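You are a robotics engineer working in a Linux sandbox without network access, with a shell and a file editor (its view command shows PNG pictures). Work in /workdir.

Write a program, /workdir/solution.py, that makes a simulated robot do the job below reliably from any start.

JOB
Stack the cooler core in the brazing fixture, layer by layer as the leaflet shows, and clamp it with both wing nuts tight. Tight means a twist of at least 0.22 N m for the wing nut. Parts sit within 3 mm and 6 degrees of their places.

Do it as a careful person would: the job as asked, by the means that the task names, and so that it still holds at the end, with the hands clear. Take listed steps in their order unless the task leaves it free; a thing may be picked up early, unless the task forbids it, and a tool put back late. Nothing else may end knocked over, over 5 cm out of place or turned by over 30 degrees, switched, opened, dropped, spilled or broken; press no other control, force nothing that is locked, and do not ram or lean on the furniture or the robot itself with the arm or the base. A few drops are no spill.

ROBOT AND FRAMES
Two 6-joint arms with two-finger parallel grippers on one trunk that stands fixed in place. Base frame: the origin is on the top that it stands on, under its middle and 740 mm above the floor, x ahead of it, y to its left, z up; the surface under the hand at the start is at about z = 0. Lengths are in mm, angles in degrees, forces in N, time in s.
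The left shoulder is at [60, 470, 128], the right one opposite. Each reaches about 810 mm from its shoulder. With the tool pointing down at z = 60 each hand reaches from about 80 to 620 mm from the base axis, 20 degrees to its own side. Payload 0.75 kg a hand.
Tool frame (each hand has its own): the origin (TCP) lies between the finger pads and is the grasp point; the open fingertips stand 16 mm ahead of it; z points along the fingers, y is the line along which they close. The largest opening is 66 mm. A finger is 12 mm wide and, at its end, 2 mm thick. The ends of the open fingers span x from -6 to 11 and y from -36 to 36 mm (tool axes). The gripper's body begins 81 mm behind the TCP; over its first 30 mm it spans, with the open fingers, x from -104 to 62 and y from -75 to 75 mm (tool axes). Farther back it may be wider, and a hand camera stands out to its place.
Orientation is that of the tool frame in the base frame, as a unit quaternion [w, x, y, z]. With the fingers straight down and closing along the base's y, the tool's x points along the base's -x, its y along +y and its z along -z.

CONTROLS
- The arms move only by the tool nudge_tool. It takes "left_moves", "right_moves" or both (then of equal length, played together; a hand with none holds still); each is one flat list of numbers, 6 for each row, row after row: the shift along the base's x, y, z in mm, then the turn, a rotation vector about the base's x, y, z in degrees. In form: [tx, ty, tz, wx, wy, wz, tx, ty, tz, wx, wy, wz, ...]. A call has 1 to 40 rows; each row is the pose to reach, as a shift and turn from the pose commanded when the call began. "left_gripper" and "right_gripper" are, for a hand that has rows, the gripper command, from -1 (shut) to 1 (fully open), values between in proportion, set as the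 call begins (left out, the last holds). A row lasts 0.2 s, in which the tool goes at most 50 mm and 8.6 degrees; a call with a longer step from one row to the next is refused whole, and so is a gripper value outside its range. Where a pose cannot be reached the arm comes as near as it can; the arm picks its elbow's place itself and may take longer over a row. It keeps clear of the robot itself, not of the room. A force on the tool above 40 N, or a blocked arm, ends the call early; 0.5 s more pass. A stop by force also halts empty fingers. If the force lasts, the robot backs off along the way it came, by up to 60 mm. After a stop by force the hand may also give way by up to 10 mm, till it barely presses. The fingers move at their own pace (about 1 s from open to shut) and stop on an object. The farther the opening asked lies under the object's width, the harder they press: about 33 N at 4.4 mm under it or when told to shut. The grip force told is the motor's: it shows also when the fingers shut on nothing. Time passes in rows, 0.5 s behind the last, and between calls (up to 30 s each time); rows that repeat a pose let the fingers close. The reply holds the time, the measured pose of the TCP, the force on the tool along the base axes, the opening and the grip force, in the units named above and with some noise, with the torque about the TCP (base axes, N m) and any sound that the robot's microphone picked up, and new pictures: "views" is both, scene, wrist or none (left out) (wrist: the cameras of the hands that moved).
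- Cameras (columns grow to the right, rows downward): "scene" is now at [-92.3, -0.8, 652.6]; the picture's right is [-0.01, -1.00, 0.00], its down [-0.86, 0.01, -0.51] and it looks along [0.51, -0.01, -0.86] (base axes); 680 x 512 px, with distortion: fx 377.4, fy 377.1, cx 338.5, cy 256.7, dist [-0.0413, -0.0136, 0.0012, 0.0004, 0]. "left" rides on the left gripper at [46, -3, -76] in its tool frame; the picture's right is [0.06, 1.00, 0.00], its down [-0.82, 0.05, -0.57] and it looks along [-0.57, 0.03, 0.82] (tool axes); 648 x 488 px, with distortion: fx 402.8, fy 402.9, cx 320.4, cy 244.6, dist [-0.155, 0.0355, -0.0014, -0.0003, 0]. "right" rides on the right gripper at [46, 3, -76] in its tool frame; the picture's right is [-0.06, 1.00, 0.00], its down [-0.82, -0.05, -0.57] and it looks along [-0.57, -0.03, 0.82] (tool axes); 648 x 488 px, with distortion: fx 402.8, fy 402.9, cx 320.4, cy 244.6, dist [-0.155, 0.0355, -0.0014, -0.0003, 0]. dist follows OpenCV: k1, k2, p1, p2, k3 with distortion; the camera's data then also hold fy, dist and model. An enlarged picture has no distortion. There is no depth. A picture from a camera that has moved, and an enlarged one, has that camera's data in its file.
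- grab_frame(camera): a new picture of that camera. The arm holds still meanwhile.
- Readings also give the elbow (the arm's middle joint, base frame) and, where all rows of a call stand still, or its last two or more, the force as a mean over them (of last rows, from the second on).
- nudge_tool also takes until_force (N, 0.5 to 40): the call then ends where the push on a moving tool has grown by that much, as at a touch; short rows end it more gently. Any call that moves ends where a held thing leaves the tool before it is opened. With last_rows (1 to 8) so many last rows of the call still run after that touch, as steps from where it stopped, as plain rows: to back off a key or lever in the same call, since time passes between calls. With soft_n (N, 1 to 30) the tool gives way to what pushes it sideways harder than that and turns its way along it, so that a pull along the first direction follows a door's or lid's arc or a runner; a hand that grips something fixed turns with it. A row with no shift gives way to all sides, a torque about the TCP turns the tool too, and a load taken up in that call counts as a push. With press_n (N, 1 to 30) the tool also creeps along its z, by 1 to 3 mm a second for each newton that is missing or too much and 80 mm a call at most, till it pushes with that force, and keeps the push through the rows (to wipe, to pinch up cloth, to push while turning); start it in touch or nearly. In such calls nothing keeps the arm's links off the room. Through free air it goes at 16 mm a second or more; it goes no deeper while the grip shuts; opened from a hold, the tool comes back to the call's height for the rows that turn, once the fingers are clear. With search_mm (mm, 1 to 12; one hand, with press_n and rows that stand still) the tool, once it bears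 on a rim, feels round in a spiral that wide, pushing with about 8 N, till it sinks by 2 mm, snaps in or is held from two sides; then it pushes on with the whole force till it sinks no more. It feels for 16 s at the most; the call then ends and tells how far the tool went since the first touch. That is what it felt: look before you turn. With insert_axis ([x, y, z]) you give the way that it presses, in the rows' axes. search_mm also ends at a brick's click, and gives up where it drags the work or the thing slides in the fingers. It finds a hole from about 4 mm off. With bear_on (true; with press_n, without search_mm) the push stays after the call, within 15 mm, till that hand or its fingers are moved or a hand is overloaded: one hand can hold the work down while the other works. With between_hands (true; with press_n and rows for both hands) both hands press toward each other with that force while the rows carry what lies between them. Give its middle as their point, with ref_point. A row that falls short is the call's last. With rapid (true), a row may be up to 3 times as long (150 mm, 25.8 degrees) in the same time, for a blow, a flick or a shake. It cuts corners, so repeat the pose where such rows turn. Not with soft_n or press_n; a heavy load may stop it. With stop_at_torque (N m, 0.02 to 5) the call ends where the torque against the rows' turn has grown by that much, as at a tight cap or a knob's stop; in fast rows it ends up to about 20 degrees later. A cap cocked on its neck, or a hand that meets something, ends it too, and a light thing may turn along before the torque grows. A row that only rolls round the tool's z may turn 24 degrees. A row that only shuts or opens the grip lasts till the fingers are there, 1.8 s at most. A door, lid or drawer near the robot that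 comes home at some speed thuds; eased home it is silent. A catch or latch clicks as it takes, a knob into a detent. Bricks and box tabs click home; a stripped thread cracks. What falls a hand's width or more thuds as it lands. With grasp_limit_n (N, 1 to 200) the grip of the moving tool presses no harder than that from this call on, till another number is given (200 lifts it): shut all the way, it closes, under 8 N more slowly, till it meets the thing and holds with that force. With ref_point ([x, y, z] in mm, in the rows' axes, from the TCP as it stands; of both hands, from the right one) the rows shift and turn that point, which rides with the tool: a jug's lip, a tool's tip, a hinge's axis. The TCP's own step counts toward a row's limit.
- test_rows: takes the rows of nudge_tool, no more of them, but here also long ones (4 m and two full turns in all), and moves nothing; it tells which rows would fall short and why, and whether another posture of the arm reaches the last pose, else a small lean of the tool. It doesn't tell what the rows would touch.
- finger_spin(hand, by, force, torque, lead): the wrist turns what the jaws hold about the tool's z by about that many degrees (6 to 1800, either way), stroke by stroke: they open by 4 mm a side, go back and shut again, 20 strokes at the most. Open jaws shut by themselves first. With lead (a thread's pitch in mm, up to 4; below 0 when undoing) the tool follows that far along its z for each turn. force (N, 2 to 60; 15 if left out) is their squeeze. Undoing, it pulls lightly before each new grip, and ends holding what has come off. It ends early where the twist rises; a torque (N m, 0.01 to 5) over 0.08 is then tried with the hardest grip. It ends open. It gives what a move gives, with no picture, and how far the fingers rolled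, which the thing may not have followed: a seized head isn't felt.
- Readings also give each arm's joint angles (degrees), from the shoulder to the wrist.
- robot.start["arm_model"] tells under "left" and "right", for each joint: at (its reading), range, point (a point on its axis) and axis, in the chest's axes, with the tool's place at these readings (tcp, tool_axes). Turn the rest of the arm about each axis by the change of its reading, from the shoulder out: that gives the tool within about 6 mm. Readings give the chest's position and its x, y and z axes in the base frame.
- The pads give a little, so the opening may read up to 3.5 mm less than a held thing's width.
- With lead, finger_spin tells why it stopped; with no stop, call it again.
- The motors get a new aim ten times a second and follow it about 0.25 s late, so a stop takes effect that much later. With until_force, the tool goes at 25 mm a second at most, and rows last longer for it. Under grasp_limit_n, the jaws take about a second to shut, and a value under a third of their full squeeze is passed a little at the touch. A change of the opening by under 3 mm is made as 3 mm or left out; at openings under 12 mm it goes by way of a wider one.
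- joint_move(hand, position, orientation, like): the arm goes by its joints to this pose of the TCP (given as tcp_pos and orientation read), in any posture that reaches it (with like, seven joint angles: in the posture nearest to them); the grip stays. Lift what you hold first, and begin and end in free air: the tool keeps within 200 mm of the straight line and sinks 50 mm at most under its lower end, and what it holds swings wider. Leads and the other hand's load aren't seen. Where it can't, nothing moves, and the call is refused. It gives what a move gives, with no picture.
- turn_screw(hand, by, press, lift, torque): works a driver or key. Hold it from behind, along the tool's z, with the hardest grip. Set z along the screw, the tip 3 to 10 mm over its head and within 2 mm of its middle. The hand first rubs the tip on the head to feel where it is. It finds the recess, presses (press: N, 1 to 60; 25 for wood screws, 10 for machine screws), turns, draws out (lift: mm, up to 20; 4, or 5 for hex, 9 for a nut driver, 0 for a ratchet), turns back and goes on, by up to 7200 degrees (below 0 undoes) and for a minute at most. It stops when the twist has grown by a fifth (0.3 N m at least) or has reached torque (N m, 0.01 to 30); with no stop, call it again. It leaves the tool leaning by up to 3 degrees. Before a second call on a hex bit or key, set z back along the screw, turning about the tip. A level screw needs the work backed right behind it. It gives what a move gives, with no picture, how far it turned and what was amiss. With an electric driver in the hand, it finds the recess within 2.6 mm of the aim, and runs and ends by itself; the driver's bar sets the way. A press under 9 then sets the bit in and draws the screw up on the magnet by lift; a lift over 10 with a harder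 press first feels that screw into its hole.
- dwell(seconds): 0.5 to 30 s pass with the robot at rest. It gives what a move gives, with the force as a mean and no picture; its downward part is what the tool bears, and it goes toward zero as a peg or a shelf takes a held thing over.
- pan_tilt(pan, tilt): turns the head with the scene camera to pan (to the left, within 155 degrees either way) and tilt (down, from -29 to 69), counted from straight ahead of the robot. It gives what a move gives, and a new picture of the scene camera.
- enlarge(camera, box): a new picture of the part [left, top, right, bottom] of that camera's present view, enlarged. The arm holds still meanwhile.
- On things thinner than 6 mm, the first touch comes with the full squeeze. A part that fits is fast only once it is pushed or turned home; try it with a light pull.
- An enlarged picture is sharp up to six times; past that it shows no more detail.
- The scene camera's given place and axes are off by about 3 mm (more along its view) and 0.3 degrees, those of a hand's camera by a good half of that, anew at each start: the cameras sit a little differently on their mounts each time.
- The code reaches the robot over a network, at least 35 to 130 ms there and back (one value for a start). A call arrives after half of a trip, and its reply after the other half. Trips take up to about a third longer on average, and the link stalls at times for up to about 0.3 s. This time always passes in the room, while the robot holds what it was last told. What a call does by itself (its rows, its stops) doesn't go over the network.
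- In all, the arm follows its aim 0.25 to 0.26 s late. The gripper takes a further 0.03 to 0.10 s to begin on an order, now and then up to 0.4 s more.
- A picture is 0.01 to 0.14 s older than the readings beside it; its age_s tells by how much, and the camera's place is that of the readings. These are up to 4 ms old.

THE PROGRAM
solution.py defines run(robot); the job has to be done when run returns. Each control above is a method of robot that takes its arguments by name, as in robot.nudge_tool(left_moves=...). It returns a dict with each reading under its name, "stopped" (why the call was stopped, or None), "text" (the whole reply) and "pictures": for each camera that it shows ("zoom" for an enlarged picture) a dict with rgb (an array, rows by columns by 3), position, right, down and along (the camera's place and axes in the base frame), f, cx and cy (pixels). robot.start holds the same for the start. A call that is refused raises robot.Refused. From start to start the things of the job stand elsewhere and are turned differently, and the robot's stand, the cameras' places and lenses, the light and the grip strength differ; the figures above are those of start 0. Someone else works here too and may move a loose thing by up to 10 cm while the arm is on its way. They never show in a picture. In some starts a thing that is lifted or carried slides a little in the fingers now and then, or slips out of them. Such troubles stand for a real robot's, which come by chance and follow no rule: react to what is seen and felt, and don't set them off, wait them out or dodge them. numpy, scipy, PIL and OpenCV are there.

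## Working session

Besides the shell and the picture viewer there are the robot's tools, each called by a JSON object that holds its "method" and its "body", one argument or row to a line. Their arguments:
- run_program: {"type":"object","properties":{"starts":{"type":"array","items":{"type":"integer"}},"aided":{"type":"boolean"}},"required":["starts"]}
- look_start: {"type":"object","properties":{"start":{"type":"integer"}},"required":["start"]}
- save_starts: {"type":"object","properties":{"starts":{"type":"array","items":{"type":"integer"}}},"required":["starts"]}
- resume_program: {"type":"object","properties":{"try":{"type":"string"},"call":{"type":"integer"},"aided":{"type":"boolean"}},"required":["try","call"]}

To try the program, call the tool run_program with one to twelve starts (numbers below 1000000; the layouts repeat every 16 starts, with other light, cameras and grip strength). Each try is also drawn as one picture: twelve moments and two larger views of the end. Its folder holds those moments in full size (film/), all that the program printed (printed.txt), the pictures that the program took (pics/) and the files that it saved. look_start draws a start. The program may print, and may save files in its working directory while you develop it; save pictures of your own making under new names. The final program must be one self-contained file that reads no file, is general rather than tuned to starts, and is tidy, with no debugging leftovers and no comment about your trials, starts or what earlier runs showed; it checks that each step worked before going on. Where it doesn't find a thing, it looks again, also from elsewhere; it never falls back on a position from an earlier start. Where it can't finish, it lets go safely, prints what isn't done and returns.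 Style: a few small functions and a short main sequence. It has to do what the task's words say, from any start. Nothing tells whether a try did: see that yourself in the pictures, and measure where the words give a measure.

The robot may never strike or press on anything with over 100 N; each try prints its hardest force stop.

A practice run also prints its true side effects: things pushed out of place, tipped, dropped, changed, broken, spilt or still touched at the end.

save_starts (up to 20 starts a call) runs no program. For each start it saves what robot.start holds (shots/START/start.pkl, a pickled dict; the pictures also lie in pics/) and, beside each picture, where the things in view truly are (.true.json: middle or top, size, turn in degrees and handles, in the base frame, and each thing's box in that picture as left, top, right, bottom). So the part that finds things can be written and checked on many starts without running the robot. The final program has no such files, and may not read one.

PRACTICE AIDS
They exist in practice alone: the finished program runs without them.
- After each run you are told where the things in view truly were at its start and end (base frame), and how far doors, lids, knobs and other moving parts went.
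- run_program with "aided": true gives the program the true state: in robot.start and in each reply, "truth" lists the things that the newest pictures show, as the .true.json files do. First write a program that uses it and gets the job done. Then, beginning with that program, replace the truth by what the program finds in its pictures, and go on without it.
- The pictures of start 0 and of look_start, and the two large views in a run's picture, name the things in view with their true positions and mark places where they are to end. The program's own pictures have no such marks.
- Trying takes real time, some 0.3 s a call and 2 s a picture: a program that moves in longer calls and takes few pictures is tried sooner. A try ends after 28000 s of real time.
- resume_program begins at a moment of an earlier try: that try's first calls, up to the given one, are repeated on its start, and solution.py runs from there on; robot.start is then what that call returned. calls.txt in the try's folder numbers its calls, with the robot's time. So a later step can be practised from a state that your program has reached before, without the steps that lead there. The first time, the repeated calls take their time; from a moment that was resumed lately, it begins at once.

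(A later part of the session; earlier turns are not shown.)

```bash
cd /workdir; cat src/50_arm.py
```

```text
# ---------------------------------------------------------------- the arms

DOWN = frame(turn=(0, 180, 0))
JOINTS = [0, 1, 3, 4, 5, 6]
WAIST, SHOULDER, ELBOW, ROLL, PITCH, SPIN = range(6)
FULL_GAP = 66.0
SCATTER = np.array([0.06, 0.12, 0.08, 0.08, 0.08, 0.08])
LAGS = np.array([(-0.15, 0.1), (-0.05, 0.6), (0, 0.7), (-0.12, 0.12), (-0.15, 0.2), (-0.18, 0.12)])
STIFFNESS = np.array([150, 150, 150, 20, 20, 20])  # N m a radian
FIRST_DOUBT = spread(1.5, 1.5, 1.5, 2.5, 2.5, 2, [3] * 3, [1.5] * 3, [0.2] * 3)


def pointing_down(x, y, z, yaw=0, lean=0):
    return flat(x, y, z, yaw) @ DOWN @ frame(turn=(0, lean, 0))


class Chain:
    """An arm's links, as its model tells them."""

    def __init__(self, model, chest):
        self.zero, self.limits, self.axes = (np.array(model[key])[JOINTS] for key in ('at', 'range', 'axis'))
        self.limits[ELBOW, 0] = 19
        self.axes /= np.linalg.norm(self.axes, axis=1, keepdims=True)
        self.pivots = np.array(model['point'])[JOINTS] + chest
        self.tool = from_axes(model['tool_axes'], np.add(model['tcp'], chest))
        self.sense = np.sign(self.axes[SPIN] @ self.tool[:3, 2])

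    def motion(self, joints):
        """The tool's pose, and its shift and turn along the base's axes for a degree of each joint."""
        pose, axes, pivots = np.eye(4), [], []
        for axis, pivot, angle in zip(self.axes, self.pivots, joints - self.zero):
            axes.append(pose[:3, :3] @ axis)
            pivots.append(apply(pose, pivot))
            link = frame(turn=axis * angle)
            link[:3, 3] = pivot - link[:3, :3] @ pivot
            pose = pose @ link
        pose = pose @ self.tool
        return pose, np.c_[np.radians(np.cross(axes, pose[:3, 3] - pivots)), axes].T

    def pose(self, joints):
        return self.motion(joints)[0]

    def solve(self, pose, joints=None):
        """The joints for a pose, next to the given ones or else with the elbow up; None if out of reach."""
        if joints is None:
            bearing = pose[:3, 3] - self.pivots[WAIST]
            joints = np.array([np.degrees(np.arctan2(bearing[1], bearing[0])) * self.axes[WAIST, 2], 10, 80, 0, 80, 0])
            start = self.pose(joints)
            joints[SPIN] = step_between(start, pose)[5] * self.sense
        for _ in range(25):
            now, slopes = self.motion(joints)
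            step = np.linalg.solve(slopes.T @ slopes + 1e-4 * np.eye(6), slopes.T @ row_between(now, pose))
            joints = joints + step * min(1, 25 / (np.abs(step).max() + 1e-9))
            if np.abs(step).max() < 1e-3:
                return joints
        return None


class Arm:
    """One arm with its gripper and camera. Its poses are the true ones, in the head camera's map.

    The errors of its readings are six joint offsets, a shift of its foot and six of the camera's mount.
    A joint rests anywhere between two lags behind its aim, and moves only once the aim has passed one.
    """

    def __init__(self, robot, hand):
        self.robot, self.hand, self.side = robot, hand, 1 if hand == 'left' else -1
        self.chain = Chain(robot.start['arm_model'][hand], robot.start['chest position'])
        self.errors, self.doubt, self.lags = np.zeros(15), FIRST_DOUBT, LAGS
        self.held, self.hold, self.grip, self.halted, self.asked, self.tried = None, None, None, False, {}, []
        self.read(robot.start)
        self.aim = self.joints
        self.mount = inverse(self.chain.tool) @ View(robot.start['pictures'][hand]).pose

    def read(self, reply):
        self.reply, self.gap = reply, reply[f'{self.hand}_finger_gap']
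        told = frame(reply[f'{self.hand}_tcp_pos'])
        told[:3, :3] = Rotation.from_quat(np.roll(reply[f'{self.hand}_orientation'], -1)).as_matrix()
        joints = np.array(reply[f'{self.hand}_joint angles'])[JOINTS]
        pose, slopes = self.chain.motion(joints)
        self.joints = joints + np.linalg.solve(slopes.T @ slopes + np.eye(6), slopes.T @ row_between(pose, told))

    def pose_at(self, joints, errors=None):
        errors = self.errors if errors is None else errors
        return frame(errors[6:9]) @ self.chain.pose(joints + errors[:6])

    @property
    def pose(self):
        return self.pose_at(self.joints)

    def joints_for(self, pose, near=None, spare=1):
        """The readings at which the tool truly has that pose; None if it can't, with some degrees to spare."""
        joints = self.chain.solve(frame(-self.errors[6:9]) @ pose, None if near is None else near + self.errors[:6])
        if joints is None:
            return None
        joints -= self.errors[:6]
        if near is None:
            joints[SPIN] = (joints[SPIN] + 180) % 360 - 180
        room = np.minimum(joints - self.chain.limits[:, 0], self.chain.limits[:, 1] - joints)
        return joints if (room > spare).all() else None

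    def need(self, pose, near=None):
        joints = self.joints_for(pose, near)
        if joints is None:
            raise Trouble(f'the {self.hand} arm does not reach {pose[:3, 3].round()}')
        return joints

    # ------------------------------------------------------------ moving

    def sag(self, joints):
        """How far each joint yields to a weight of 1 N on the tool."""
        return -np.degrees(np.degrees(self.chain.motion(joints)[1][2]) / 1000 / STIFFNESS)

    def strain(self, joints, weight):
        """The torque on the shoulder, in N m, from the arm itself and a weight on the tool."""
        own = np.sin(np.radians(joints[SHOULDER] + np.array([11.3, joints[ELBOW]]))) @ (6.8, 4.15)
        return own + weight * np.radians(self.sag(joints)[SHOULDER]) * STIFFNESS[SHOULDER]

    def lags_at(self, joints):
        """How far each joint rests behind its aim after a turn up and down; both grow with the load."""
        carried = self.sag(joints) * (self.held.weight if self.held else 0)
        own = np.outer(np.arange(6) == SHOULDER, (0.04, 0.235)) * self.strain(joints, 0)
        return self.lags + own + carried[:, None]

    def moves(self, aims):
        """A list of joint aims as the robot's rows."""
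        rows = np.array([row_between(self.chain.pose(self.aim), self.chain.pose(aim)) for aim in aims])
        for before, turn in zip(rows[:, 3:], rows[1:, 3:]):
            if np.linalg.norm(turn - before) > 180:
                turn -= 360 * turn / np.linalg.norm(turn)
        return {f'{self.hand}_moves': rows.ravel().tolist()}

    def meets_body(self, poses):
        """Asks whether the robot would stop the arm short of its own body on a way through some poses."""
        key = poses[-1].round(2).tobytes(), self.held is None
        if key not in self.asked:
            if self.held is None and self.gap < FULL_GAP - 3:
                self.set_gap(FULL_GAP)
            aims = [self.joints_for(pose) for pose in poses]
            self.asked[key] = any(aim is None for aim in aims) or 'body' in self.robot.test_rows(
                **self.moves([*np.linspace(self.aim, aims[0], 5)[1:], *aims[1:]]))['text']
        return self.asked[key]

    def send(self, aims, **options):
        """Plays a list of joint aims, one row each. Gives why the robot stopped, or None."""
        for begin in range(0, len(aims), 20):
            part, lag = aims[begin:begin + 20], self.joints - self.aim
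            self.read(self.robot.nudge_tool(**self.moves(part), **options))
            self.aim = part[-1]
            stopped = self.reply['stopped'] or ('it fell short' if 'out of reach' in self.reply['text'] else None)
            if stopped:
                self.aim, self.halted = self.joints - lag, True
            if self.held and ('left the tool' in (stopped or '') or self.gap < self.hold.width / 2):
                lost, self.held = self.held, None
                lost.astray, lost.pose = True, self.pose @ self.grip
                raise Trouble(f'the {lost.kind} slipped out of the {self.hand} hand')
            if stopped:
                return stopped
        return None

    def jump(self, joints):
        """Goes by the joints to an aim that is told outright, so that the aim is known again."""
        pose = self.chain.pose(joints)
        self.read(self.robot.joint_move(
            hand=self.hand, position=pose[:3, 3].tolist(), like=np.insert(joints, 2, 0).tolist(),
            orientation=np.roll(Rotation.from_matrix(pose[:3, :3]).as_quat(), 1).tolist()))
        self.aim, self.halted = joints, False

    def follow(self, path, push=None, **options):
        """Leads the joints along a path of readings with their lags taken up, then slackens the aim against creep.

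        Where the tool may touch something, push is how hard it bears down, in N. Elsewhere, what is
        left of the way tells how the lags have changed.
        """
        turns = np.diff(np.vstack([self.joints, path]), axis=0)
        moving = np.abs(turns).sum(0) > 0.04
        edge = np.arange(6), (turns[-2:].sum(0) < 0).astype(int)
        slack = self.lags_at(path[-1]).mean(1)
        lag, taut = self.joints - self.aim, np.where(moving, self.lags_at(path[-1])[edge], slack)
        taut -= self.sag(path[-1]) * (push or 0)
        shares = np.minimum(np.arange(1, len(path) + 1) / np.ceil(len(path) / 3), 1)
        aims = [joints - lag - (taut - lag) * share for joints, share in zip(path, shares)]
        if stopped := self.send(aims + [aims[-1]] * 3 + [path[-1] - slack], **options):
            raise Trouble(f'the {self.hand} arm was stopped: {stopped}')
        if push is None and not self.halted:
            left, rates = np.clip(self.joints - path[-1], -1, 1) * moving, np.full((6, 2), 0.25)
            rates[edge] = 0.6
            self.lags = np.clip(self.lags + rates * left[:, None], LAGS - 0.5, LAGS + 0.5)

    def line(self, goal, pace):
        """The joints along a straight line to a pose, eased at both ends, with rows of up to pace mm."""
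        start, row = self.pose, row_between(self.pose, goal)
        count = int(np.ceil(1.57 * max(np.linalg.norm(row[:3]) / pace, np.linalg.norm(row[3:]) / 7)))
        path = [self.joints]
        for share in eased(count):
            pose = frame(turn=row[3:] * share) @ start
            pose[:3, 3] = start[:3, 3] + row[:3] * share
            path.append(self.need(pose, path[-1]))
        return path[1:]

    def glide(self, goal, pace=25, **options):
        self.follow(self.line(goal, pace), **options)

    def swing(self, start, end):
        """The joints on the way between two postures, never lower than the line between the tool's heights."""
        ends = self.pose_at(start), self.pose_at(end)
        poses = [self.pose_at(start + (end - start) * share) for share in np.linspace(0, 1, 9)]
        rows = np.array([row_between(a, b) for a, b in zip(poses, poses[1:])])
        size = max(np.linalg.norm(rows[:, :3], axis=1).max() / 40, np.linalg.norm(rows[:, 3:], axis=1).max() / 7)
        path = []
        for share in eased(int(np.ceil(1.57 * 8 * size))):
            joints = start + (end - start) * share
            pose = self.pose_at(joints)
            lack = ends[0][2, 3] * (1 - share) + ends[1][2, 3] * share - pose[2, 3]
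            higher = self.joints_for(raised(pose, lack), joints) if lack > 0.1 else None
            path.append(joints if higher is None else higher)
        return path

    def travel(self, goal, **options):
        self.follow(self.swing(self.joints, self.need(goal)), **options)

    def trim(self, goal, within=0.6, rounds=4, **options):
        """Nudges those joints that bring the fingertips nearest to their goal in spite of their scatter."""
        weights = np.array([1, 1, 0.25, 0.5, 0.5, 1])
        for _ in range(rounds):
            error = row_between(self.pose @ frame(TIP), goal @ frame(TIP)) * weights
            if np.linalg.norm(error) < within:
                break
            slopes = self.chain.motion(self.joints + self.errors[:6])[1]
            slopes[:3] += np.radians(np.cross(slopes[3:].T, self.pose[:3, :3] @ TIP)).T
            slopes *= weights[:, None]
            steps = [np.linalg.lstsq(slopes * moving, error, rcond=None)[0] for moving in product((0, 1), repeat=6)]
            step = min(steps[1:], key=lambda step: np.sum((slopes @ step - error) ** 2)
                       + np.sum((slopes * SCATTER * (np.abs(step) > 1e-6)) ** 2))
            self.follow([self.joints + step], **options)

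    def reach(self, goal, pace=25, **options):
        self.glide(goal, pace, **options)
        self.trim(goal)

    @property
    def spin(self):
        """The last joint's angle, counted the way that a nut is screwed on."""
        return self.joints[SPIN] * self.chain.sense

    def spin_to(self, spin, pace, **options):
        """Waits for the jaws, then turns the last joint alone. Gives why the robot stopped, or None."""
        angle = spin - self.spin
        turns = np.r_[0, 0, np.linspace(0, angle, int(np.ceil(abs(angle) / pace)) + 1), angle]
        return self.send(list(self.aim + np.outer(turns * self.chain.sense, np.arange(6) == SPIN)), **options)

    def set_gap(self, gap, **options):
        self.send([self.aim] * 2, **self.jaws(gap), **options)

    def jaws(self, gap):
        return {f'{self.hand}_gripper': float(np.clip(2 * gap / FULL_GAP - 1, -1, 1))}

    def park(self):
        joints = self.need(pointing_down(230, 520 * self.side, 260))
        if np.abs(joints - self.joints).max() > 8:
            self.follow(self.swing(self.joints, joints))
            self.jump(self.aim)

    def stretch(self, poses):
        """How far the wrist is from the shoulder at a pose."""
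        return np.linalg.norm(poses[..., :3, 3] - 200 * poses[..., :3, 2] - self.chain.pivots[SHOULDER], axis=-1)

    # ------------------------------------------------------------ seeing

    def camera(self, errors=None):
        """The hand camera's pose in the tool's frame."""
        errors = self.errors if errors is None else errors
        return frame(errors[9:12], errors[12:]) @ self.mount

    def picture(self):
        """A picture from the hand with the fingers masked; the readings are renewed from its place."""
        view = View(self.robot.grab_frame(camera=self.hand)['pictures'][self.hand])
        self.joints = self.chain.solve(view.pose @ inverse(self.mount), self.joints)
        for body in on_jaws(FINGER, self.gap) + on_jaws(KNUCKLE, self.gap):
            view.cover(apply(inverse(self.camera()), body), 5)
        view.pose = self.pose @ self.camera()
        return view

    def hide_in(self, view):
        """Masks the gripper in a view of the head camera."""
        for body in [*on_jaws(FINGER, self.gap), HAND_RAIL, HAND_BODY * (1, 0.35, 1)]:
            view.cover(apply(inverse(view.pose) @ self.pose, body), 6)
        return view

    def first_pictures(self):
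        yield self.robot.start['pictures'][self.hand]
        yield self.robot.grab_frame(camera=self.hand)['pictures'][self.hand]

    def find_mount(self, picture):
        """Measures how the camera sits on the gripper from where the fingertips show."""
        fingers = Shape(*on_jaws(FINGER, self.gap))

        def scene(x):
            return [(fingers, inverse(self.camera(np.r_[np.zeros(9), x])), 1)]
        self.errors, self.doubt = np.zeros(15), FIRST_DOUBT.copy()
        view, sight = View(picture), np.r_[self.mount[:3, 2], 0, 0, 0]
        view.open[250:] = 0
        prior = self.doubt[9:, 9:] + np.outer(3 * sight, 3 * sight)
        guess = search(view, scene, prior, (8, 5, 3))
        fit = max((Fit([(view, scene)], prior, guess + shift * sight) for shift in range(-6, 7, 2)), key=Fit.quality)
        if fit.quality() > 0.55:
            self.errors[9:], self.doubt[9:, 9:] = fit.x, fit.covariance + spread([0.15] * 3, [0.02] * 3)
        return fit.quality() > 0.55

    def take_bearings(self, things):
        """Compares a picture with the map and corrects the errors by it. Tells whether they matched."""
        view = self.picture()
        back = inverse(view.pose)
        slopes = np.array([step_between(view.pose, self.pose_at(self.joints, errors) @ self.camera(errors)) / 0.01
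                           for errors in self.errors + np.eye(15) / 100]).T
        prior = slopes @ self.doubt @ slopes.T + spread([0.4] * 3, [0.08] * 3)
        marks = [(t.shape, back @ t.pose, 0 if 'fin' in t.kind else 1) for t in things]

        def scene(x):
            undo = inverse(frame(x[:3], x[3:]))
            return [(shape, undo @ pose, weight) for shape, pose, weight in marks]
        fit = Fit([(view, scene)], prior, search(view, scene, prior))
        if fit.quality() > 0.6:
            gain = self.doubt @ slopes.T @ np.linalg.inv(prior)
            self.errors = self.errors + gain @ fit.x
            self.doubt = self.doubt - gain @ (prior - fit.covariance) @ gain.T
        return fit.quality() > 0.6


def eased(count):
    """Shares of a way, from just past 0 to 1, that begin and end slowly."""
    return (1 - np.cos(np.linspace(0, np.pi, max(count, 1) + 1)[1:])) / 2
```

```bash
cd /workdir; ls runs | tail -50 | tr '\n' ' '; echo; grep -l "wing nut slipped" runs/*/printed.txt; echo; cat runs/04[358]*/printed.txt runs/03[58]*/printed.txt | grep -a "^Trouble" | sed 's/[0-9]\+/N/g; s/left\|right/X/' | sort | uniq -c | sort -rn | head -50
```

```text
039_start220 039_start221 039_start222 039_start223 039_start224 039_start225 039_start226 039_start227 039_start228 039_start229 039_start230 039_start231 040_start221 041_start221 042_start221 043_start212 043_start220 043_start221 043_start223 043_start226 043_start229 043_start230 043_start231 044_start230 045_start240 045_start241 045_start242 045_start243 045_start244 045_start245 045_start246 045_start247 045_start248 045_start249 045_start250 045_start251 046_start246 047_start243 048_start252 048_start253 048_start254 048_start255 048_start256 048_start257 048_start258 048_start259 048_start260 048_start261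 048_start262 048_start263 
runs/035_start213/printed.txt
runs/035_start218/printed.txt
runs/043_start230/printed.txt
runs/045_start240/printed.txt
runs/048_start252/printed.txt

     43 Trouble: the X hand met something N mm too early.
     10 Trouble: the thin sheet slipped out of the X hand.
      9 Trouble: a wing nut is stuck above the pressure bar.
      8 Trouble: the thick plate slipped out of the X hand.
      7 Trouble: the short bar is not where it was.
      7 Trouble: the X arm was stopped: stopped in row N (left hand): the force on the tool passed its limit at N N (the readings are from after the stop); the commanded pose is now the measured one.
      6 Trouble: the wide fin slipped out of the X hand.
      5 Trouble: the wing nut slipped out of the X hand.
      4 Trouble: the long bar slipped out of the X hand.
      4 Trouble: the X arm was stopped: stopped in row N (right hand): the force on the tool passed its limit at N N (the readings are from after the stop); the commanded pose is now the measured one.
      3 Trouble: the thick plate does not lie in its place.
      2 Trouble: the wing nut does not show between the fingers.
      2 Trouble: the short bar does not lie in its place.
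      2 Trouble: the pressure bar slipped out of the X hand.
      2 Trouble: the pressure bar does not lie in its place.
      2 Trouble: the narrow fin is not where it was.
      2 Trouble: the long bar is not where it was.
      2 Trouble: the jaws closed to N mm on the thin sheet.
      1 Trouble: the wing nut does not sit on its stud.
      1 Trouble: the wing nut does not go over its stud.
      1 Trouble: the wide fin does not lie in its place.
      1 Trouble: the wide fin does not come to rest over its place.
      1 Trouble: the thin sheet does not come to rest over its place.
      1 Trouble: the pressure bar is not where it was.
      1 Trouble: the narrow fin slipped out of the X hand.
      1 Trouble: the jaws closed to N mm on the wide fin.
      1 Trouble: the graphite block is not where it was.
```

```bash
cd /workdir; cat dev/dbg.py dev/r.py dev/drops.py dev/x0.py dev/x9.py; cat src/10_geometry.py | sed -n 1,90p
```

```text
import pickle as _pk, time as _tm, traceback as _tb, sys as _sys
np.set_printoptions(precision=1,suppress=True,linewidth=200)
_Q=[0]; _Q2=[0]; _LOG=[]; _N=[0]; _B=[None]; _OUT=[]
def _p(*a):
    _OUT.append(' '.join(map(str,a)))
    with open('trace.txt','a') as f: f.write(_OUT[-1]+'\n')
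def _strip(r):
    r=dict(r)
    if 'pictures' in r: r['pictures']={c:{k:(cv2.imencode('.jpg',v,[1,97,cv2.IMWRITE_JPEG_SAMPLING_FACTOR,cv2.IMWRITE_JPEG_SAMPLING_FACTOR_444])[1] if k=='rgb' else v) for k,v in p.items()} for c,p in r['pictures'].items()}
    return r
class _Rec:
    def __init__(s,robot): s.r=robot; s.start=robot.start; s.Refused=robot.Refused; _LOG.append(('start',{},_strip(robot.start),{}))
    def __getattr__(s,n):
        def f(**k):
            try: r=getattr(s.r,n)(**k)
            except s.Refused as e: _LOG.append((n,k,{'refused':str(e)},{})); _p('REFUSED',n,e); raise
            _LOG.append((n,k,_strip(r),{}))
            extra=[l for l in r.get('text','').split('\n') if l and 'joints allow' not in l and not l.startswith(('stops so far','time','left_','right_','chest','head pan','pictures','Pictures')) and n not in('enlarge','grab_frame','pan_tilt','test_rows')]
            if r.get('stopped') or extra: _p('  @%d'%(len(_LOG)-1),n,'stopped:',r.get('stopped'),'|'.join(extra)[:300])
            return r
        return f
def _draw(view,scene,x,spacing=6):
    im=view.image.copy(); im=np.clip(255*(im/255)**.7,0,255); im[view.open==0]*=(1,.8,.8); im=im.astype(np.uint8)
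    p,n,_,o=expected_edges(view,scene,x,spacing)
    if len(p):
        e,c=view.nearest_edges(p,n,2)
        for u,ee,cc in zip(p,e,c): cv2.circle(im,tuple(np.round(u*16).astype(int)),11,(0,255,0) if abs(ee)<1.2 and cc>.4 else (255,0,0),-1,cv2.LINE_AA,4)
    return im
_fit0=Fit.__init__
def _fit(self,shots,prior,*a,**k):
    _fit0(self,shots,prior,*a,**k)
    f=_sys._getframe(1); who=f.f_code.co_name
    if who=='<listcomp>': f=f.f_back; who=f.f_code.co_name
    if who=='fitted':
        if 'rest' in f.f_locals and self.support([0])<=_Q2[0]+.05: return
        _Q2[0]=max(self.support([0]),_Q2[0]*(a[0] is None))
    if who=='fitted' and a and a[0] is None and self.quality()<=_Q[0]+.02: return
    _Q[0]=self.quality()
    if who=='fitted' and f.f_back.f_back.f_code.co_name=='overview' and self.quality()>.6: return
    if who in('sharpen','level') or (who=='fitted' and f.f_back.f_locals.get('guesses') and self.quality()<.6): return
    if who=='fitted': f=f.f_back; who=f.f_back.f_code.co_name+('/head' if shots[0][0].size[0]>660 else '/hand')+' '+f.f_locals['thing'].kind
    _N[0]+=1
    _p('  fit %d @%d %s q %.2f/%d s %.2f x'%(_N[0],len(_LOG)-1,who,self.quality(),len(self.owner),self.support([0,1])),self.x)
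    cv2.imwrite('fit%03d.jpg'%_N[0],np.hstack([cv2.resize(_draw(v,s,self.x),(648,488)) for v,s in shots])[:,:,::-1],[1,85])
Fit.__init__=_fit
def _traced(owner,name,before=None,after=None):
    fn=globals()[name] if owner is None else getattr(owner,name)
    def g(*a,**k):
        if before: before(*a,**k)
        r=fn(*a,**k)
        if after: after(r,*a,**k)
        return r
    if owner is None: globals()[name]=g
    else: setattr(owner,name,g)
def _at(): return '@%d t%.0f'%(len(_LOG)-1,[l[2]['time'] for l in _LOG if 'time' in l[2]][-1])
def _pack(v): return dict(v.__dict__,image=cv2.imencode('.png',np.clip(v.image+.5,0,255).astype(np.uint8))[1])
def _unpack(d):
    v=View.__new__(View); v.__dict__.update(d); v.image=cv2.imdecode(d['image'],1).astype(np.float32); return v
def _save(b,tag):
    D=dict(things=[dict(t.__dict__) for t in b.things],arms=[{k:(b.things.index(v) if k=='held' and v is not None else v.__dict__ if k=='hold' and v is not None else v) for k,v in a.__dict__.items() if k not in('robot','chain','reply')} for a in b.arms],
      rest={k:v for k,v in b.__dict__.items() if k not in('things','arms','head','fixture','unknown','room','robot','before')},before=[_pack(v) for v in getattr(b,'before',None) or []],unknown=b.unknown.astype(np.uint8),room=np.minimum(b.room,255).astype(np.uint8),corr=b.head.correction,whole={k:v for k,v in b.head.whole.__dict__.items() if k not in('image','open')},start=_LOG[0][2])
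    import zlib; open('state_%s_%d.z'%(tag,len(_LOG)-1),'wb').write(zlib.compress(_pk.dumps(D),1))
def _restore(robot,D):
    from types import SimpleNamespace as NS
    b=Bench.__new__(Bench); b.__dict__.update(D['rest']); b.robot=robot; b.things=[]
    for d in D['things']: t=Thing(d['kind'],d['pose']); t.__dict__.update(d); b.things.append(t)
    b.fixture=[t for t in b.things if t.kind=='fixture'][0]; b.unknown=D['unknown'].astype(np.float32); b.room=D['room'].astype(np.float32); b.arms=[]; b.before=[_unpack(d) for d in D['before']]
    for d in D['arms']:
        a=Arm.__new__(Arm); a.tried=[]; a.__dict__.update(d); a.robot=robot; a.chain=Chain(D['start']['arm_model'][a.hand],D['start']['chest position']); a.held=None if a.held is None else b.things[a.held]; a.hold=a.hold and NS(**a.hold); b.arms.append(a)
    b.head=Head.__new__(Head); b.head.robot=robot; b.head.correction=D['corr']; b.head.whole=View.__new__(View); b.head.whole.__dict__.update(D['whole']); _B[0]=b
    return b
def _tip(arm,goal): return row_between(goal@frame(TIP),arm.pose@frame(TIP))
_traced(Bench,'survey',lambda b,*a:_B.__setitem__(0,b),lambda r,b,*a:_p('survey',_at(),'missing',missing(b.things)))
_traced(None,'stack_part',lambda b,p,*a,**k:(_p('==',p.kind,_at()),_save(b,p.kind.replace(' ',''))))
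_traced(None,'take',lambda b,p:_p(' take',p.arm.hand,p.thing.kind,p.start[:3,3],'yaw %.0f hold'%yaw_of(p.start),(p.hold.pose@frame(TIP))[:3,3],'lean %.0f'%np.degrees(np.arccos(-p.hold.pose[2,2])),'cost %.1f'%p.cost,'SLIDE'*bool(p.sliding),'to',p.end[:3,3],_at()),lambda r,b,p:_p(' took gap',p.arm.gap,'force',p.arm.reply[p.arm.hand+'_grasp_force'],_at()))
def _ypr(P): return Rotation.from_matrix(P[:3,:3]).as_euler('ZYX',degrees=True)
_traced(None,'hunt',None,lambda r,t,*a:_p('  hunt',t.kind,apply(r,(0,0,t.size[2]/2)),'ypr',_ypr(r),_at()))
_traced(None,'track_down',lambda b,t:_save(b,'hunt'),lambda r,b,t:_p('  tracked',t.kind,apply(t.pose,(0,0,t.size[2]/2)),'ypr',_ypr(t.pose),_at()))
_lf=locate_fin
def locate_fin(view,fin,doubt):
    was=fin.pose; r=_lf(view,fin,doubt); _N[0]+=1
    _p('  fin %d @%d %s/%s %s %s'%(_N[0],len(_LOG)-1,_sys._getframe(2).f_code.co_name,'head' if view.size[0]>660 else 'hand',fin.kind,r),step_between(was,fin.pose))
    cv2.imwrite('fit%03d.jpg'%_N[0],cv2.resize(_draw(view,lambda x:[(fin.shape,inverse(view.pose)@fin.pose,1)],np.zeros(1)),(648,488))[:,:,::-1],[1,85])
    return r
_traced(None,'look_at',None,lambda r,b,arm,t,h:_p('  top %.1f'%(r.pose[2,3]+r.size[2])))
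_traced(None,'lower',None,lambda r,arm,goal,*a,**k:_p('  lower z%.0f'%(goal@frame(TIP))[2,3],_tip(arm,goal),'@%d'%(len(_LOG)-1)))
_traced(Arm,'trim',None,lambda r,arm,goal,*a,**k:_p('  trim z%.0f'%(goal@frame(TIP))[2,3],_tip(arm,goal),'@%d'%(len(_LOG)-1)))
_print=print
def print(*a): _print(*a); _p('TROUBLE' if str(a[0]).startswith('Trouble') else 'SAID',_at(),*a)
_traced(None,'recover',lambda b:_save(b,'trouble'))
_traced(None,'start_nut',lambda b,*a,**k:(_p('== nut',_at()),_save(b,'nut')))
_traced(None,'tighten_nut',lambda b,*a,**k:(_p('== tighten',_at()),_save(b,'tighten')))
_traced(None,'locate_nut',None,lambda r,v,nut,*a:_p('  nut',r,'z %.1f'%nut.pose[2,3]))
_traced(Bench,'overview',lambda b:_Q.append(b.fixture.pose),lambda r,b:_Q[-1] is b.fixture.pose or _p('  FIXTURE MOVED',step_between(_Q[-1],b.fixture.pose)))
def _st(r,arm,spin,pace,**k):
    if pace<20: _p('  spin %.0f/%.0f Tz %.2f gap %.1f'%(arm.spin,spin,arm.reply[arm.hand+'_torque'][2],arm.gap),arm.pose[:3,3],'@%d'%(len(_LOG)-1))
_traced(Arm,'spin_to',None,_st)
def _wrap(fn):
    def run(robot):
        t=_tm.time()
        try: fn(_Rec(robot))
        except Exception: _p(_tb.format_exc()); _print(_tb.format_exc()[-600:])
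        finally:
            _pk.dump(_LOG,open('log.pkl','wb')); _print('calls',len(_LOG),'real %.0f s'%(_tm.time()-t))
            if _B[0] is not None: _save(_B[0],'end')
    return run
def _load(f):
    import zlib,glob
    return _pk.loads(zlib.decompress(open(glob.glob('/workdir/runs/'+f)[0],'rb').read()))
"""r.py RUN CALL NSTEPS [extras]: builds solution.py to go on from a saved state"""
import sys,os
run,call,n=sys.argv[1:4]
open('xr.py','w').write('''
def _exp(robot):
    bench=_restore(robot,_load('%s/state_*_%s.z'))
    for a in bench.arms: a.read(robot.start)
    k=2+len(bench.stack())
    for step in list(job())[k:k+%s]:
        if not persist(bench,*step[1:]): _p('GAVE UP'); break
    persist(bench,withdraw)
run=_wrap(_exp)
'''%(run,call,n))
os.system('python3 build.py dbg %s xr'%' '.join(sys.argv[4:]))
import random as _rd
_DROP=dict(armed=False,at=0,done=set(),p=1.0,step=None,kinds=None)
def _now(): return [l[2]['time'] for l in _LOG if 'time' in l[2]][-1]
def _arm_drop(r,b,p):
    if p.sliding or _DROP['step'] in _DROP['done'] or (_DROP['kinds'] and p.thing.kind not in _DROP['kinds']): return
    _DROP['done'].add(_DROP['step'])
    if _rd.random()<_DROP['p']: _DROP.update(armed=True,at=_now()+_rd.uniform(1,_DROP.get('span',20)))
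_traced(None,'take',None,_arm_drop)
_traced(None,'persist',lambda *a:_DROP.update(step=object(),armed=False))
_send0=Arm.send
def _send(arm,aims,**o):
    if _DROP['armed'] and arm.held and len(aims)>2 and _now()+.2*len(aims)>_DROP['at']:
        k=max(int((_DROP['at']-_now())/.2),0); _DROP['armed']=False
        if k>1: _send0(arm,aims[:k],**o)
        t=arm.held; _p('INJECT drop',t.kind,(arm.pose@arm.grip)[:3,3],_at()); arm.held=None
        _send0(arm,aims[k:k+4],**arm.jaws(arm.gap+9)); t.astray=True; t.pose=arm.pose@arm.grip
        raise Trouble('the %s was dropped for practice'%t.kind)
    return _send0(arm,aims,**o)
Arm.send=_send
def _truth(b,t):
    for l in _LOG[::-1]:
        if l[0]=='grab_frame' and l[1]['camera']=='scene' and 'truth' in l[2]:
            for u in l[2]['truth']:
                if u['name'].split()[0]==t.kind.split()[0] and np.linalg.norm(np.array(u['centre'][:2])-t.pose[:2,3])<200: _p('  truth',u['centre'],'yaw',u['yaw'],'tilt',u['tilt'],u['foot_top_z'])
            return
_td=track_down
def track_down(b,t):
    try: _td(b,t)
    finally: _truth(b,t)
run=_wrap(run)
TRIES=4
run=_wrap(run)
"""Stacks the cooler core in the brazing fixture and clamps it with the two wing nuts.

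Things are found by fitting their edges in the pictures. The head camera maps the table; the hand
cameras tie each arm's joint readings to that map. Lengths are in mm, angles in degrees.
"""
from collections import namedtuple
from copy import copy
from itertools import product, takewhile

import cv2
import numpy as np
from scipy.optimize import minimize
from scipy.spatial import ConvexHull
from scipy.spatial.transform import Rotation


class Trouble(Exception):
    """A step did not work out."""


# ---------------------------------------------------------------- poses

def frame(shift=(0, 0, 0), turn=(0, 0, 0)):
    """A 4 x 4 pose from a shift and a rotation vector."""
    pose = np.eye(4)
    pose[:3, :3] = cv2.Rodrigues(np.radians(np.asarray(turn, float)))[0]
    pose[:3, 3] = shift
    return pose


def flat(x=0, y=0, z=0, yaw=0):
    return frame((x, y, z), (0, 0, yaw))


def moved(pose, step):
    """The pose after a shift and turn along its own axes."""
    return pose @ frame(step[:3], step[3:6])


def inverse(pose):
    back = np.eye(4)
    back[:3, :3] = pose[:3, :3].T
    back[:3, 3] = -pose[:3, :3].T @ pose[:3, 3]
    return back


def apply(pose, points):
    return np.asarray(points) @ pose[:3, :3].T + pose[:3, 3]


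def turn_of(matrix):
    return Rotation.from_matrix(matrix[:3, :3]).as_rotvec(degrees=True)


def yaw_of(pose):
    return np.degrees(np.arctan2(pose[1, 0], pose[0, 0]))


def step_between(start, end):
    """The shift and turn, along the start's own axes, that leads to the end."""
    change = inverse(start) @ end
    return np.r_[change[:3, 3], turn_of(change)]


def row_between(start, end):
    """The shift and turn, along the base's axes, that leads from start to end."""
    return np.r_[end[:3, 3] - start[:3, 3], turn_of(end[:3, :3] @ start[:3, :3].T)]


def from_axes(axes, position):
    pose = frame(position)
    pose[:3, :3] = Rotation.from_matrix(np.transpose(axes)).as_matrix()
    return pose


def spread(*sigmas):
    return np.diag(np.square(np.hstack(sigmas).astype(float)))


def raised(pose, height):
    return frame((0, 0, height)) @ pose


def lies_flat(pose):
    return pose[..., 2, 2] > np.cos(np.radians(1.5))


def first(entry):
    return entry[0]
```

```bash
cd /workdir; for r in 035_start213 035_start218 043_start230 045_start240 048_start252; do echo "#### $r"; grep -a -n -B8 -A12 "wing nut slipped" runs/$r/trace.txt | cut -c1-190 | head -42; done
```

```text
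#### 035_start213
451-  trim z4 [ 1.6  0.   0.1  0.1 -0.3  0.3] @888
452- took gap 37.4 force 33.1 @889 t1694
453-  fit 154 @894 check_grip/hand wing nut q 0.69/103 s 0.64 x [ 1.5  0.4  0.6  0.1 -1.  -0.3]
454-  trim z102 [ 0.1 -0.3 -1.2  0.3  0.2 -0. ] @897
455-  fit 155 @898 check_grip/hand wing nut q 0.72/105 s 0.70 x [-0.1  0.2  0.6  0.1 -0.4 -0.3]
456-  fit 156 @898 check_aim/hand fixture q 0.79/70 s 0.76 x [ 0.1  0.4  0.  -0.   0.  -0. ]
457-  trim z101 [ 0.1  0.5 -2.1  0.5  1.  -0.1] @902
458-  @904 nudge_tool stopped: stopped in row 8 (right hand): the held thing left the tool; the commanded pose is now the measured one stopped in row 8 (right hand): the held thing left the 
459:TROUBLE @904 t1722 Trouble: the wing nut slipped out of the right hand.
460-  hunt wing nut [350.7  96.   10. ] ypr [-2.5  0.   0. ] @914 t1739
461-  hunt wing nut [349.9  96.3  10.2] ypr [-0.  -0.2 -1. ] @921 t1759
462-  fit 157 @921 track_down q 0.90/223 s 0.91 x [ 0.2 -0.1 -0.   0.   0.   0.2]
463-  tracked wing nut [350.1  96.2  10.2] ypr [ 0.1 -0.2 -1. ] @921 t1759
464-survey @932 t1783 missing []
465-  nut False z 77.8
466-== nut @935 t1783
467- take left wing nut [350.1  96.    0.2] yaw 0 hold [-4.1  0.   4. ] lean 0 cost 0.1  to [257.7  56.8  80.8] @935 t1783
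468-  fit 158 @938 take_bearings q 0.00/0 s 0.00 x [0. 0. 0. 0. 0. 0.]
469-  lower z34 [ 0.9 -0.9  2.9 -0.2 -0.4 -0.3] @939
470-  fit 159 @940 look_at/hand wing nut q 0.87/104 s 0.87 x [-0.1 -0.1  0.1 -0.  -0.   0.4]
471-  top 20.3
#### 035_start218
387-  fit 137 @792 take_bearings q 0.92/92 s 0.87 x [-0.2 -0.3 -0.1  0.1 -0.  -0. ]
388-  lower z34 [ 0.4  0.3  0.1 -0.2 -0.   0.3] @793
389-  fit 138 @794 look_at/hand wing nut q 0.83/105 s 0.83 x [ 1.1  0.1  0.1 -0.  -0.   0.4]
390-  top 20.1
391-  lower z4 [ 0.   0.6  0.8  0.  -0.   0.1] @796
392-  trim z5 [ 0.   0.6 -0.   0.  -0.   0.1] @796
393- took gap 38.5 force 32.4 @797 t1522
394-  @800 nudge_tool stopped: stopped in row 17 (right hand): the held thing left the tool; the commanded pose is now the measured one stopped in row 17 (right hand): the held thing left th
395:TROUBLE @800 t1532 Trouble: the wing nut slipped out of the right hand.
396-  hunt wing nut [ 258.9 -140.5   10. ] ypr [-106.5    0.     0. ] @809 t1546
397-  hunt wing nut [ 265.8 -154.6    6.9] ypr [-143.1  -59.9  173.7] @816 t1564
398-  fit 139 @816 track_down q 0.84/186 s 0.83 x [-0.3 -0.2 -0.3  0.5 -0.3  0.3]
399-  tracked wing nut [ 266.3 -154.6    6.7] ypr [-143.7  -59.6  174.7] @816 t1564
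400-survey @827 t1588 missing []
401-  nut False z 77.8
402-== nut @830 t1588
403- take right wing nut [ 273.8 -150.2   11.7] yaw 36 hold [-4.1  0.   5.8] lean 20 cost 26.3  to [ 406.2 -438.2    0. ] @843 t1588
404-  fit 140 @847 take_bearings q 0.00/0 s 0.00 x [0. 0. 0. 0. 0. 0.]
405-  @848 nudge_tool stopped: stopped in row 4 (right hand): the force on the tool passed its limit at 52 N (the readings are from after the stop); the commanded pose is now the measured on
406-TROUBLE @848 t1617 Trouble: the right arm was stopped: stopped in row 4 (right hand): the force on the tool passed its limit at 52 N (the readings are from after the stop); the commanded
407-  hunt wing nut [ 257.8 -142.5   10. ] ypr [-106.8    0.     0. ] @858 t1636
#### 043_start230
464-  fit 158 @1668 take_bearings q 0.56/70 s 0.24 x [ 0.3  0.1 -0.   0.   0.1  0. ]
465-  lower z35 [ 0.5  0.6 -2.  -0.1  0.2 -0.1] @1669
466-  fit 159 @1670 look_at/hand wing nut q 0.94/112 s 0.85 x [-0.6 -1.8 -0.4 -0.  -0.   2.7]
467-  top 19.6
468-  lower z4 [-2.3 -0.9 -4.8  0.1  0.5 -0.2] @1672
469-  trim z4 [-0.7 -0.6 -3.5  0.1 -0.1 -0.1] @1675
470- took gap 38.9 force 11.3 @1676 t2059
471-  @1678 nudge_tool stopped: stopped in row 7 (right hand): the held thing left the tool; the commanded pose is now the measured one stopped in row 7 (right hand): the held thing left the
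472:TROUBLE @1678 t2064 Trouble: the wing nut slipped out of the right hand.
473-  hunt wing nut [ 594.7 -267.7   10. ] ypr [113.4   0.    0. ] @1686 t2075
474-  hunt wing nut [ 611.5 -271.1    9.9] ypr [96.4  0.   0. ] @1693 t2094
475-  fit 160 @1693 track_down q 0.88/135 s 0.85 x [-0.2 -0.9 -0.4  0.   0.  -0. ]
476-  tracked wing nut [ 612.4 -271.2    9.5] ypr [96.3  0.   0. ] @1693 t2094
477-survey @1704 t2114 missing []
478-  nut False z 77.8
479-== nut @1707 t2114
480- take right wing nut [ 612.4 -271.2   -0.5] yaw -84 hold [0.  0.  4.4] lean 5 cost 4.5  to [160.   0.   0.] @1710 t2120
481-  fit 161 @1713 take_bearings q 0.00/0 s 0.00 x [0. 0. 0. 0. 0. 0.]
482-  lower z34 [ 0.3 -0.2 -1.9 -0.1  0.2 -0.2] @1714
483-  fit 162 @1715 look_at/hand wing nut q 0.97/107 s 0.95 x [-1.3 -1.4 -0.5  0.  -0.   0. ]
484-  top 19.0
#### 045_start240
420-  fit 151 @864 take_bearings q 0.90/113 s 0.86 x [-0.   0.3  0.4  0.  -0.   0. ]
421-  lower z34 [-0.8  0.3  0.6 -0.1  0.2  0. ] @865
422-  fit 152 @866 look_at/hand wing nut q 0.94/112 s 0.89 x [-0.7  0.4 -0.1 -0.  -0.   1.5]
423-  top 19.9
424-  lower z4 [ 0.5  0.6  1.   0.  -0.1  0. ] @868
425-  trim z5 [ 0.5  0.6  0.   0.  -0.1  0. ] @868
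426- took gap 39.1 force 9.6 @869 t1631
427-  @870 nudge_tool stopped: stopped in row 6 (right hand): the held thing left the tool; the commanded pose is now the measured one stopped in row 6 (right hand): the held thing left the 
428:TROUBLE @870 t1633 Trouble: the wing nut slipped out of the right hand.
429-  hunt wing nut [ 393.1 -439.5   10. ] ypr [-39.2   0.    0. ] @880 t1650
430-  hunt wing nut [ 393.6 -439.3    9.8] ypr [-45.1  -0.5   0.2] @886 t1666
431-  fit 153 @886 track_down q 0.95/212 s 0.93 x [ 0.   0.1 -0.5 -0.  -0.  -0.1]
432-  tracked wing nut [ 393.7 -439.3    9.3] ypr [-45.2  -0.5   0.2] @886 t1666
433-survey @897 t1688 missing []
434-  nut False z 77.7
435-== nut @900 t1688
436- take right wing nut [ 393.8 -439.3   -0.7] yaw 135 hold [0. 0. 4.] lean 0 cost 6.0  to [160.   0.   0.] @900 t1688
437-  fit 154 @903 take_bearings q 0.91/11 s 0.69 x [ 0.  0.  0.  0.  0. -0.]
438-  lower z33 [ 0.4  0.1  0.1  0.1  0.1 -0. ] @904
439-  fit 155 @905 look_at/hand wing nut q 0.94/112 s 0.89 x [-0.  -0.3  0.2 -0.  -0.  -0.2]
440-  top 19.4
#### 048_start252
365-  trim z5 [ 0.1  0.3  0.  -0.1  0.   0.1] @740
366- took gap 39.1 force 9.5 @741 t1392
367-  fit 136 @746 check_grip/hand wing nut q 0.66/101 s 0.65 x [ 0.7 -0.8  0.8 -0.  -0.3  0.1]
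368-  trim z102 [ 0.1  0.5  0.5 -0.3  0.   0. ] @748
369-  fit 137 @749 check_grip/hand wing nut q 0.70/101 s 0.64 x [-0.1 -0.2  0.7 -0.1 -1.1  0.2]
370-  fit 138 @749 check_aim/hand fixture q 0.93/42 s 0.89 x [-0.1  0.   0.1 -0.   0.  -0. ]
371-  trim z102 [-0.3 -0.1 -0.6 -0.4 -1.1 -0. ] @753
372-  @755 nudge_tool stopped: stopped in row 7 (left hand): the held thing left the tool; the commanded pose is now the measured one stopped in row 7 (left hand): the held thing left the to
373:TROUBLE @755 t1416 Trouble: the wing nut slipped out of the left hand.
374-  hunt wing nut [212.3 160.3  31.8] ypr [-164.5  -45.3  -23.7] @765 t1430
375-  hunt wing nut [216.6 162.3  22.2] ypr [-126.4  -84.7  -57.8] @772 t1449
376-  fit 139 @772 track_down q 0.75/216 s 0.72 x [-0.9 -0.1 -0.1 -0.5 -0.1 -0.2]
377-  tracked wing nut [216.6 162.4  21.2] ypr [-126.1  -85.   -58.5] @772 t1449
378-survey @783 t1474 missing []
379-  nut False z 77.8
380-== nut @786 t1474
381- take left wing nut [206.6 163.2  20.8] yaw -126 hold [0.  0.  7.3] lean 40 cost 644.5  to [160. -20.   0.] @794 t1482
382-  fit 140 @798 take_bearings q 0.00/0 s 0.00 x [0. 0. 0. 0. 0. 0.]
383-TROUBLE @800 t1502 Trouble: the left hand met something 8 mm too early.
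384-  hunt wing nut [212.8 160.6  30.7] ypr [-164.1  -43.9  -24.2] @810 t1520
385-  hunt wing nut [216.7 162.8  21.8] ypr [-118.9  -86.1  -66.9] @817 t1538
```

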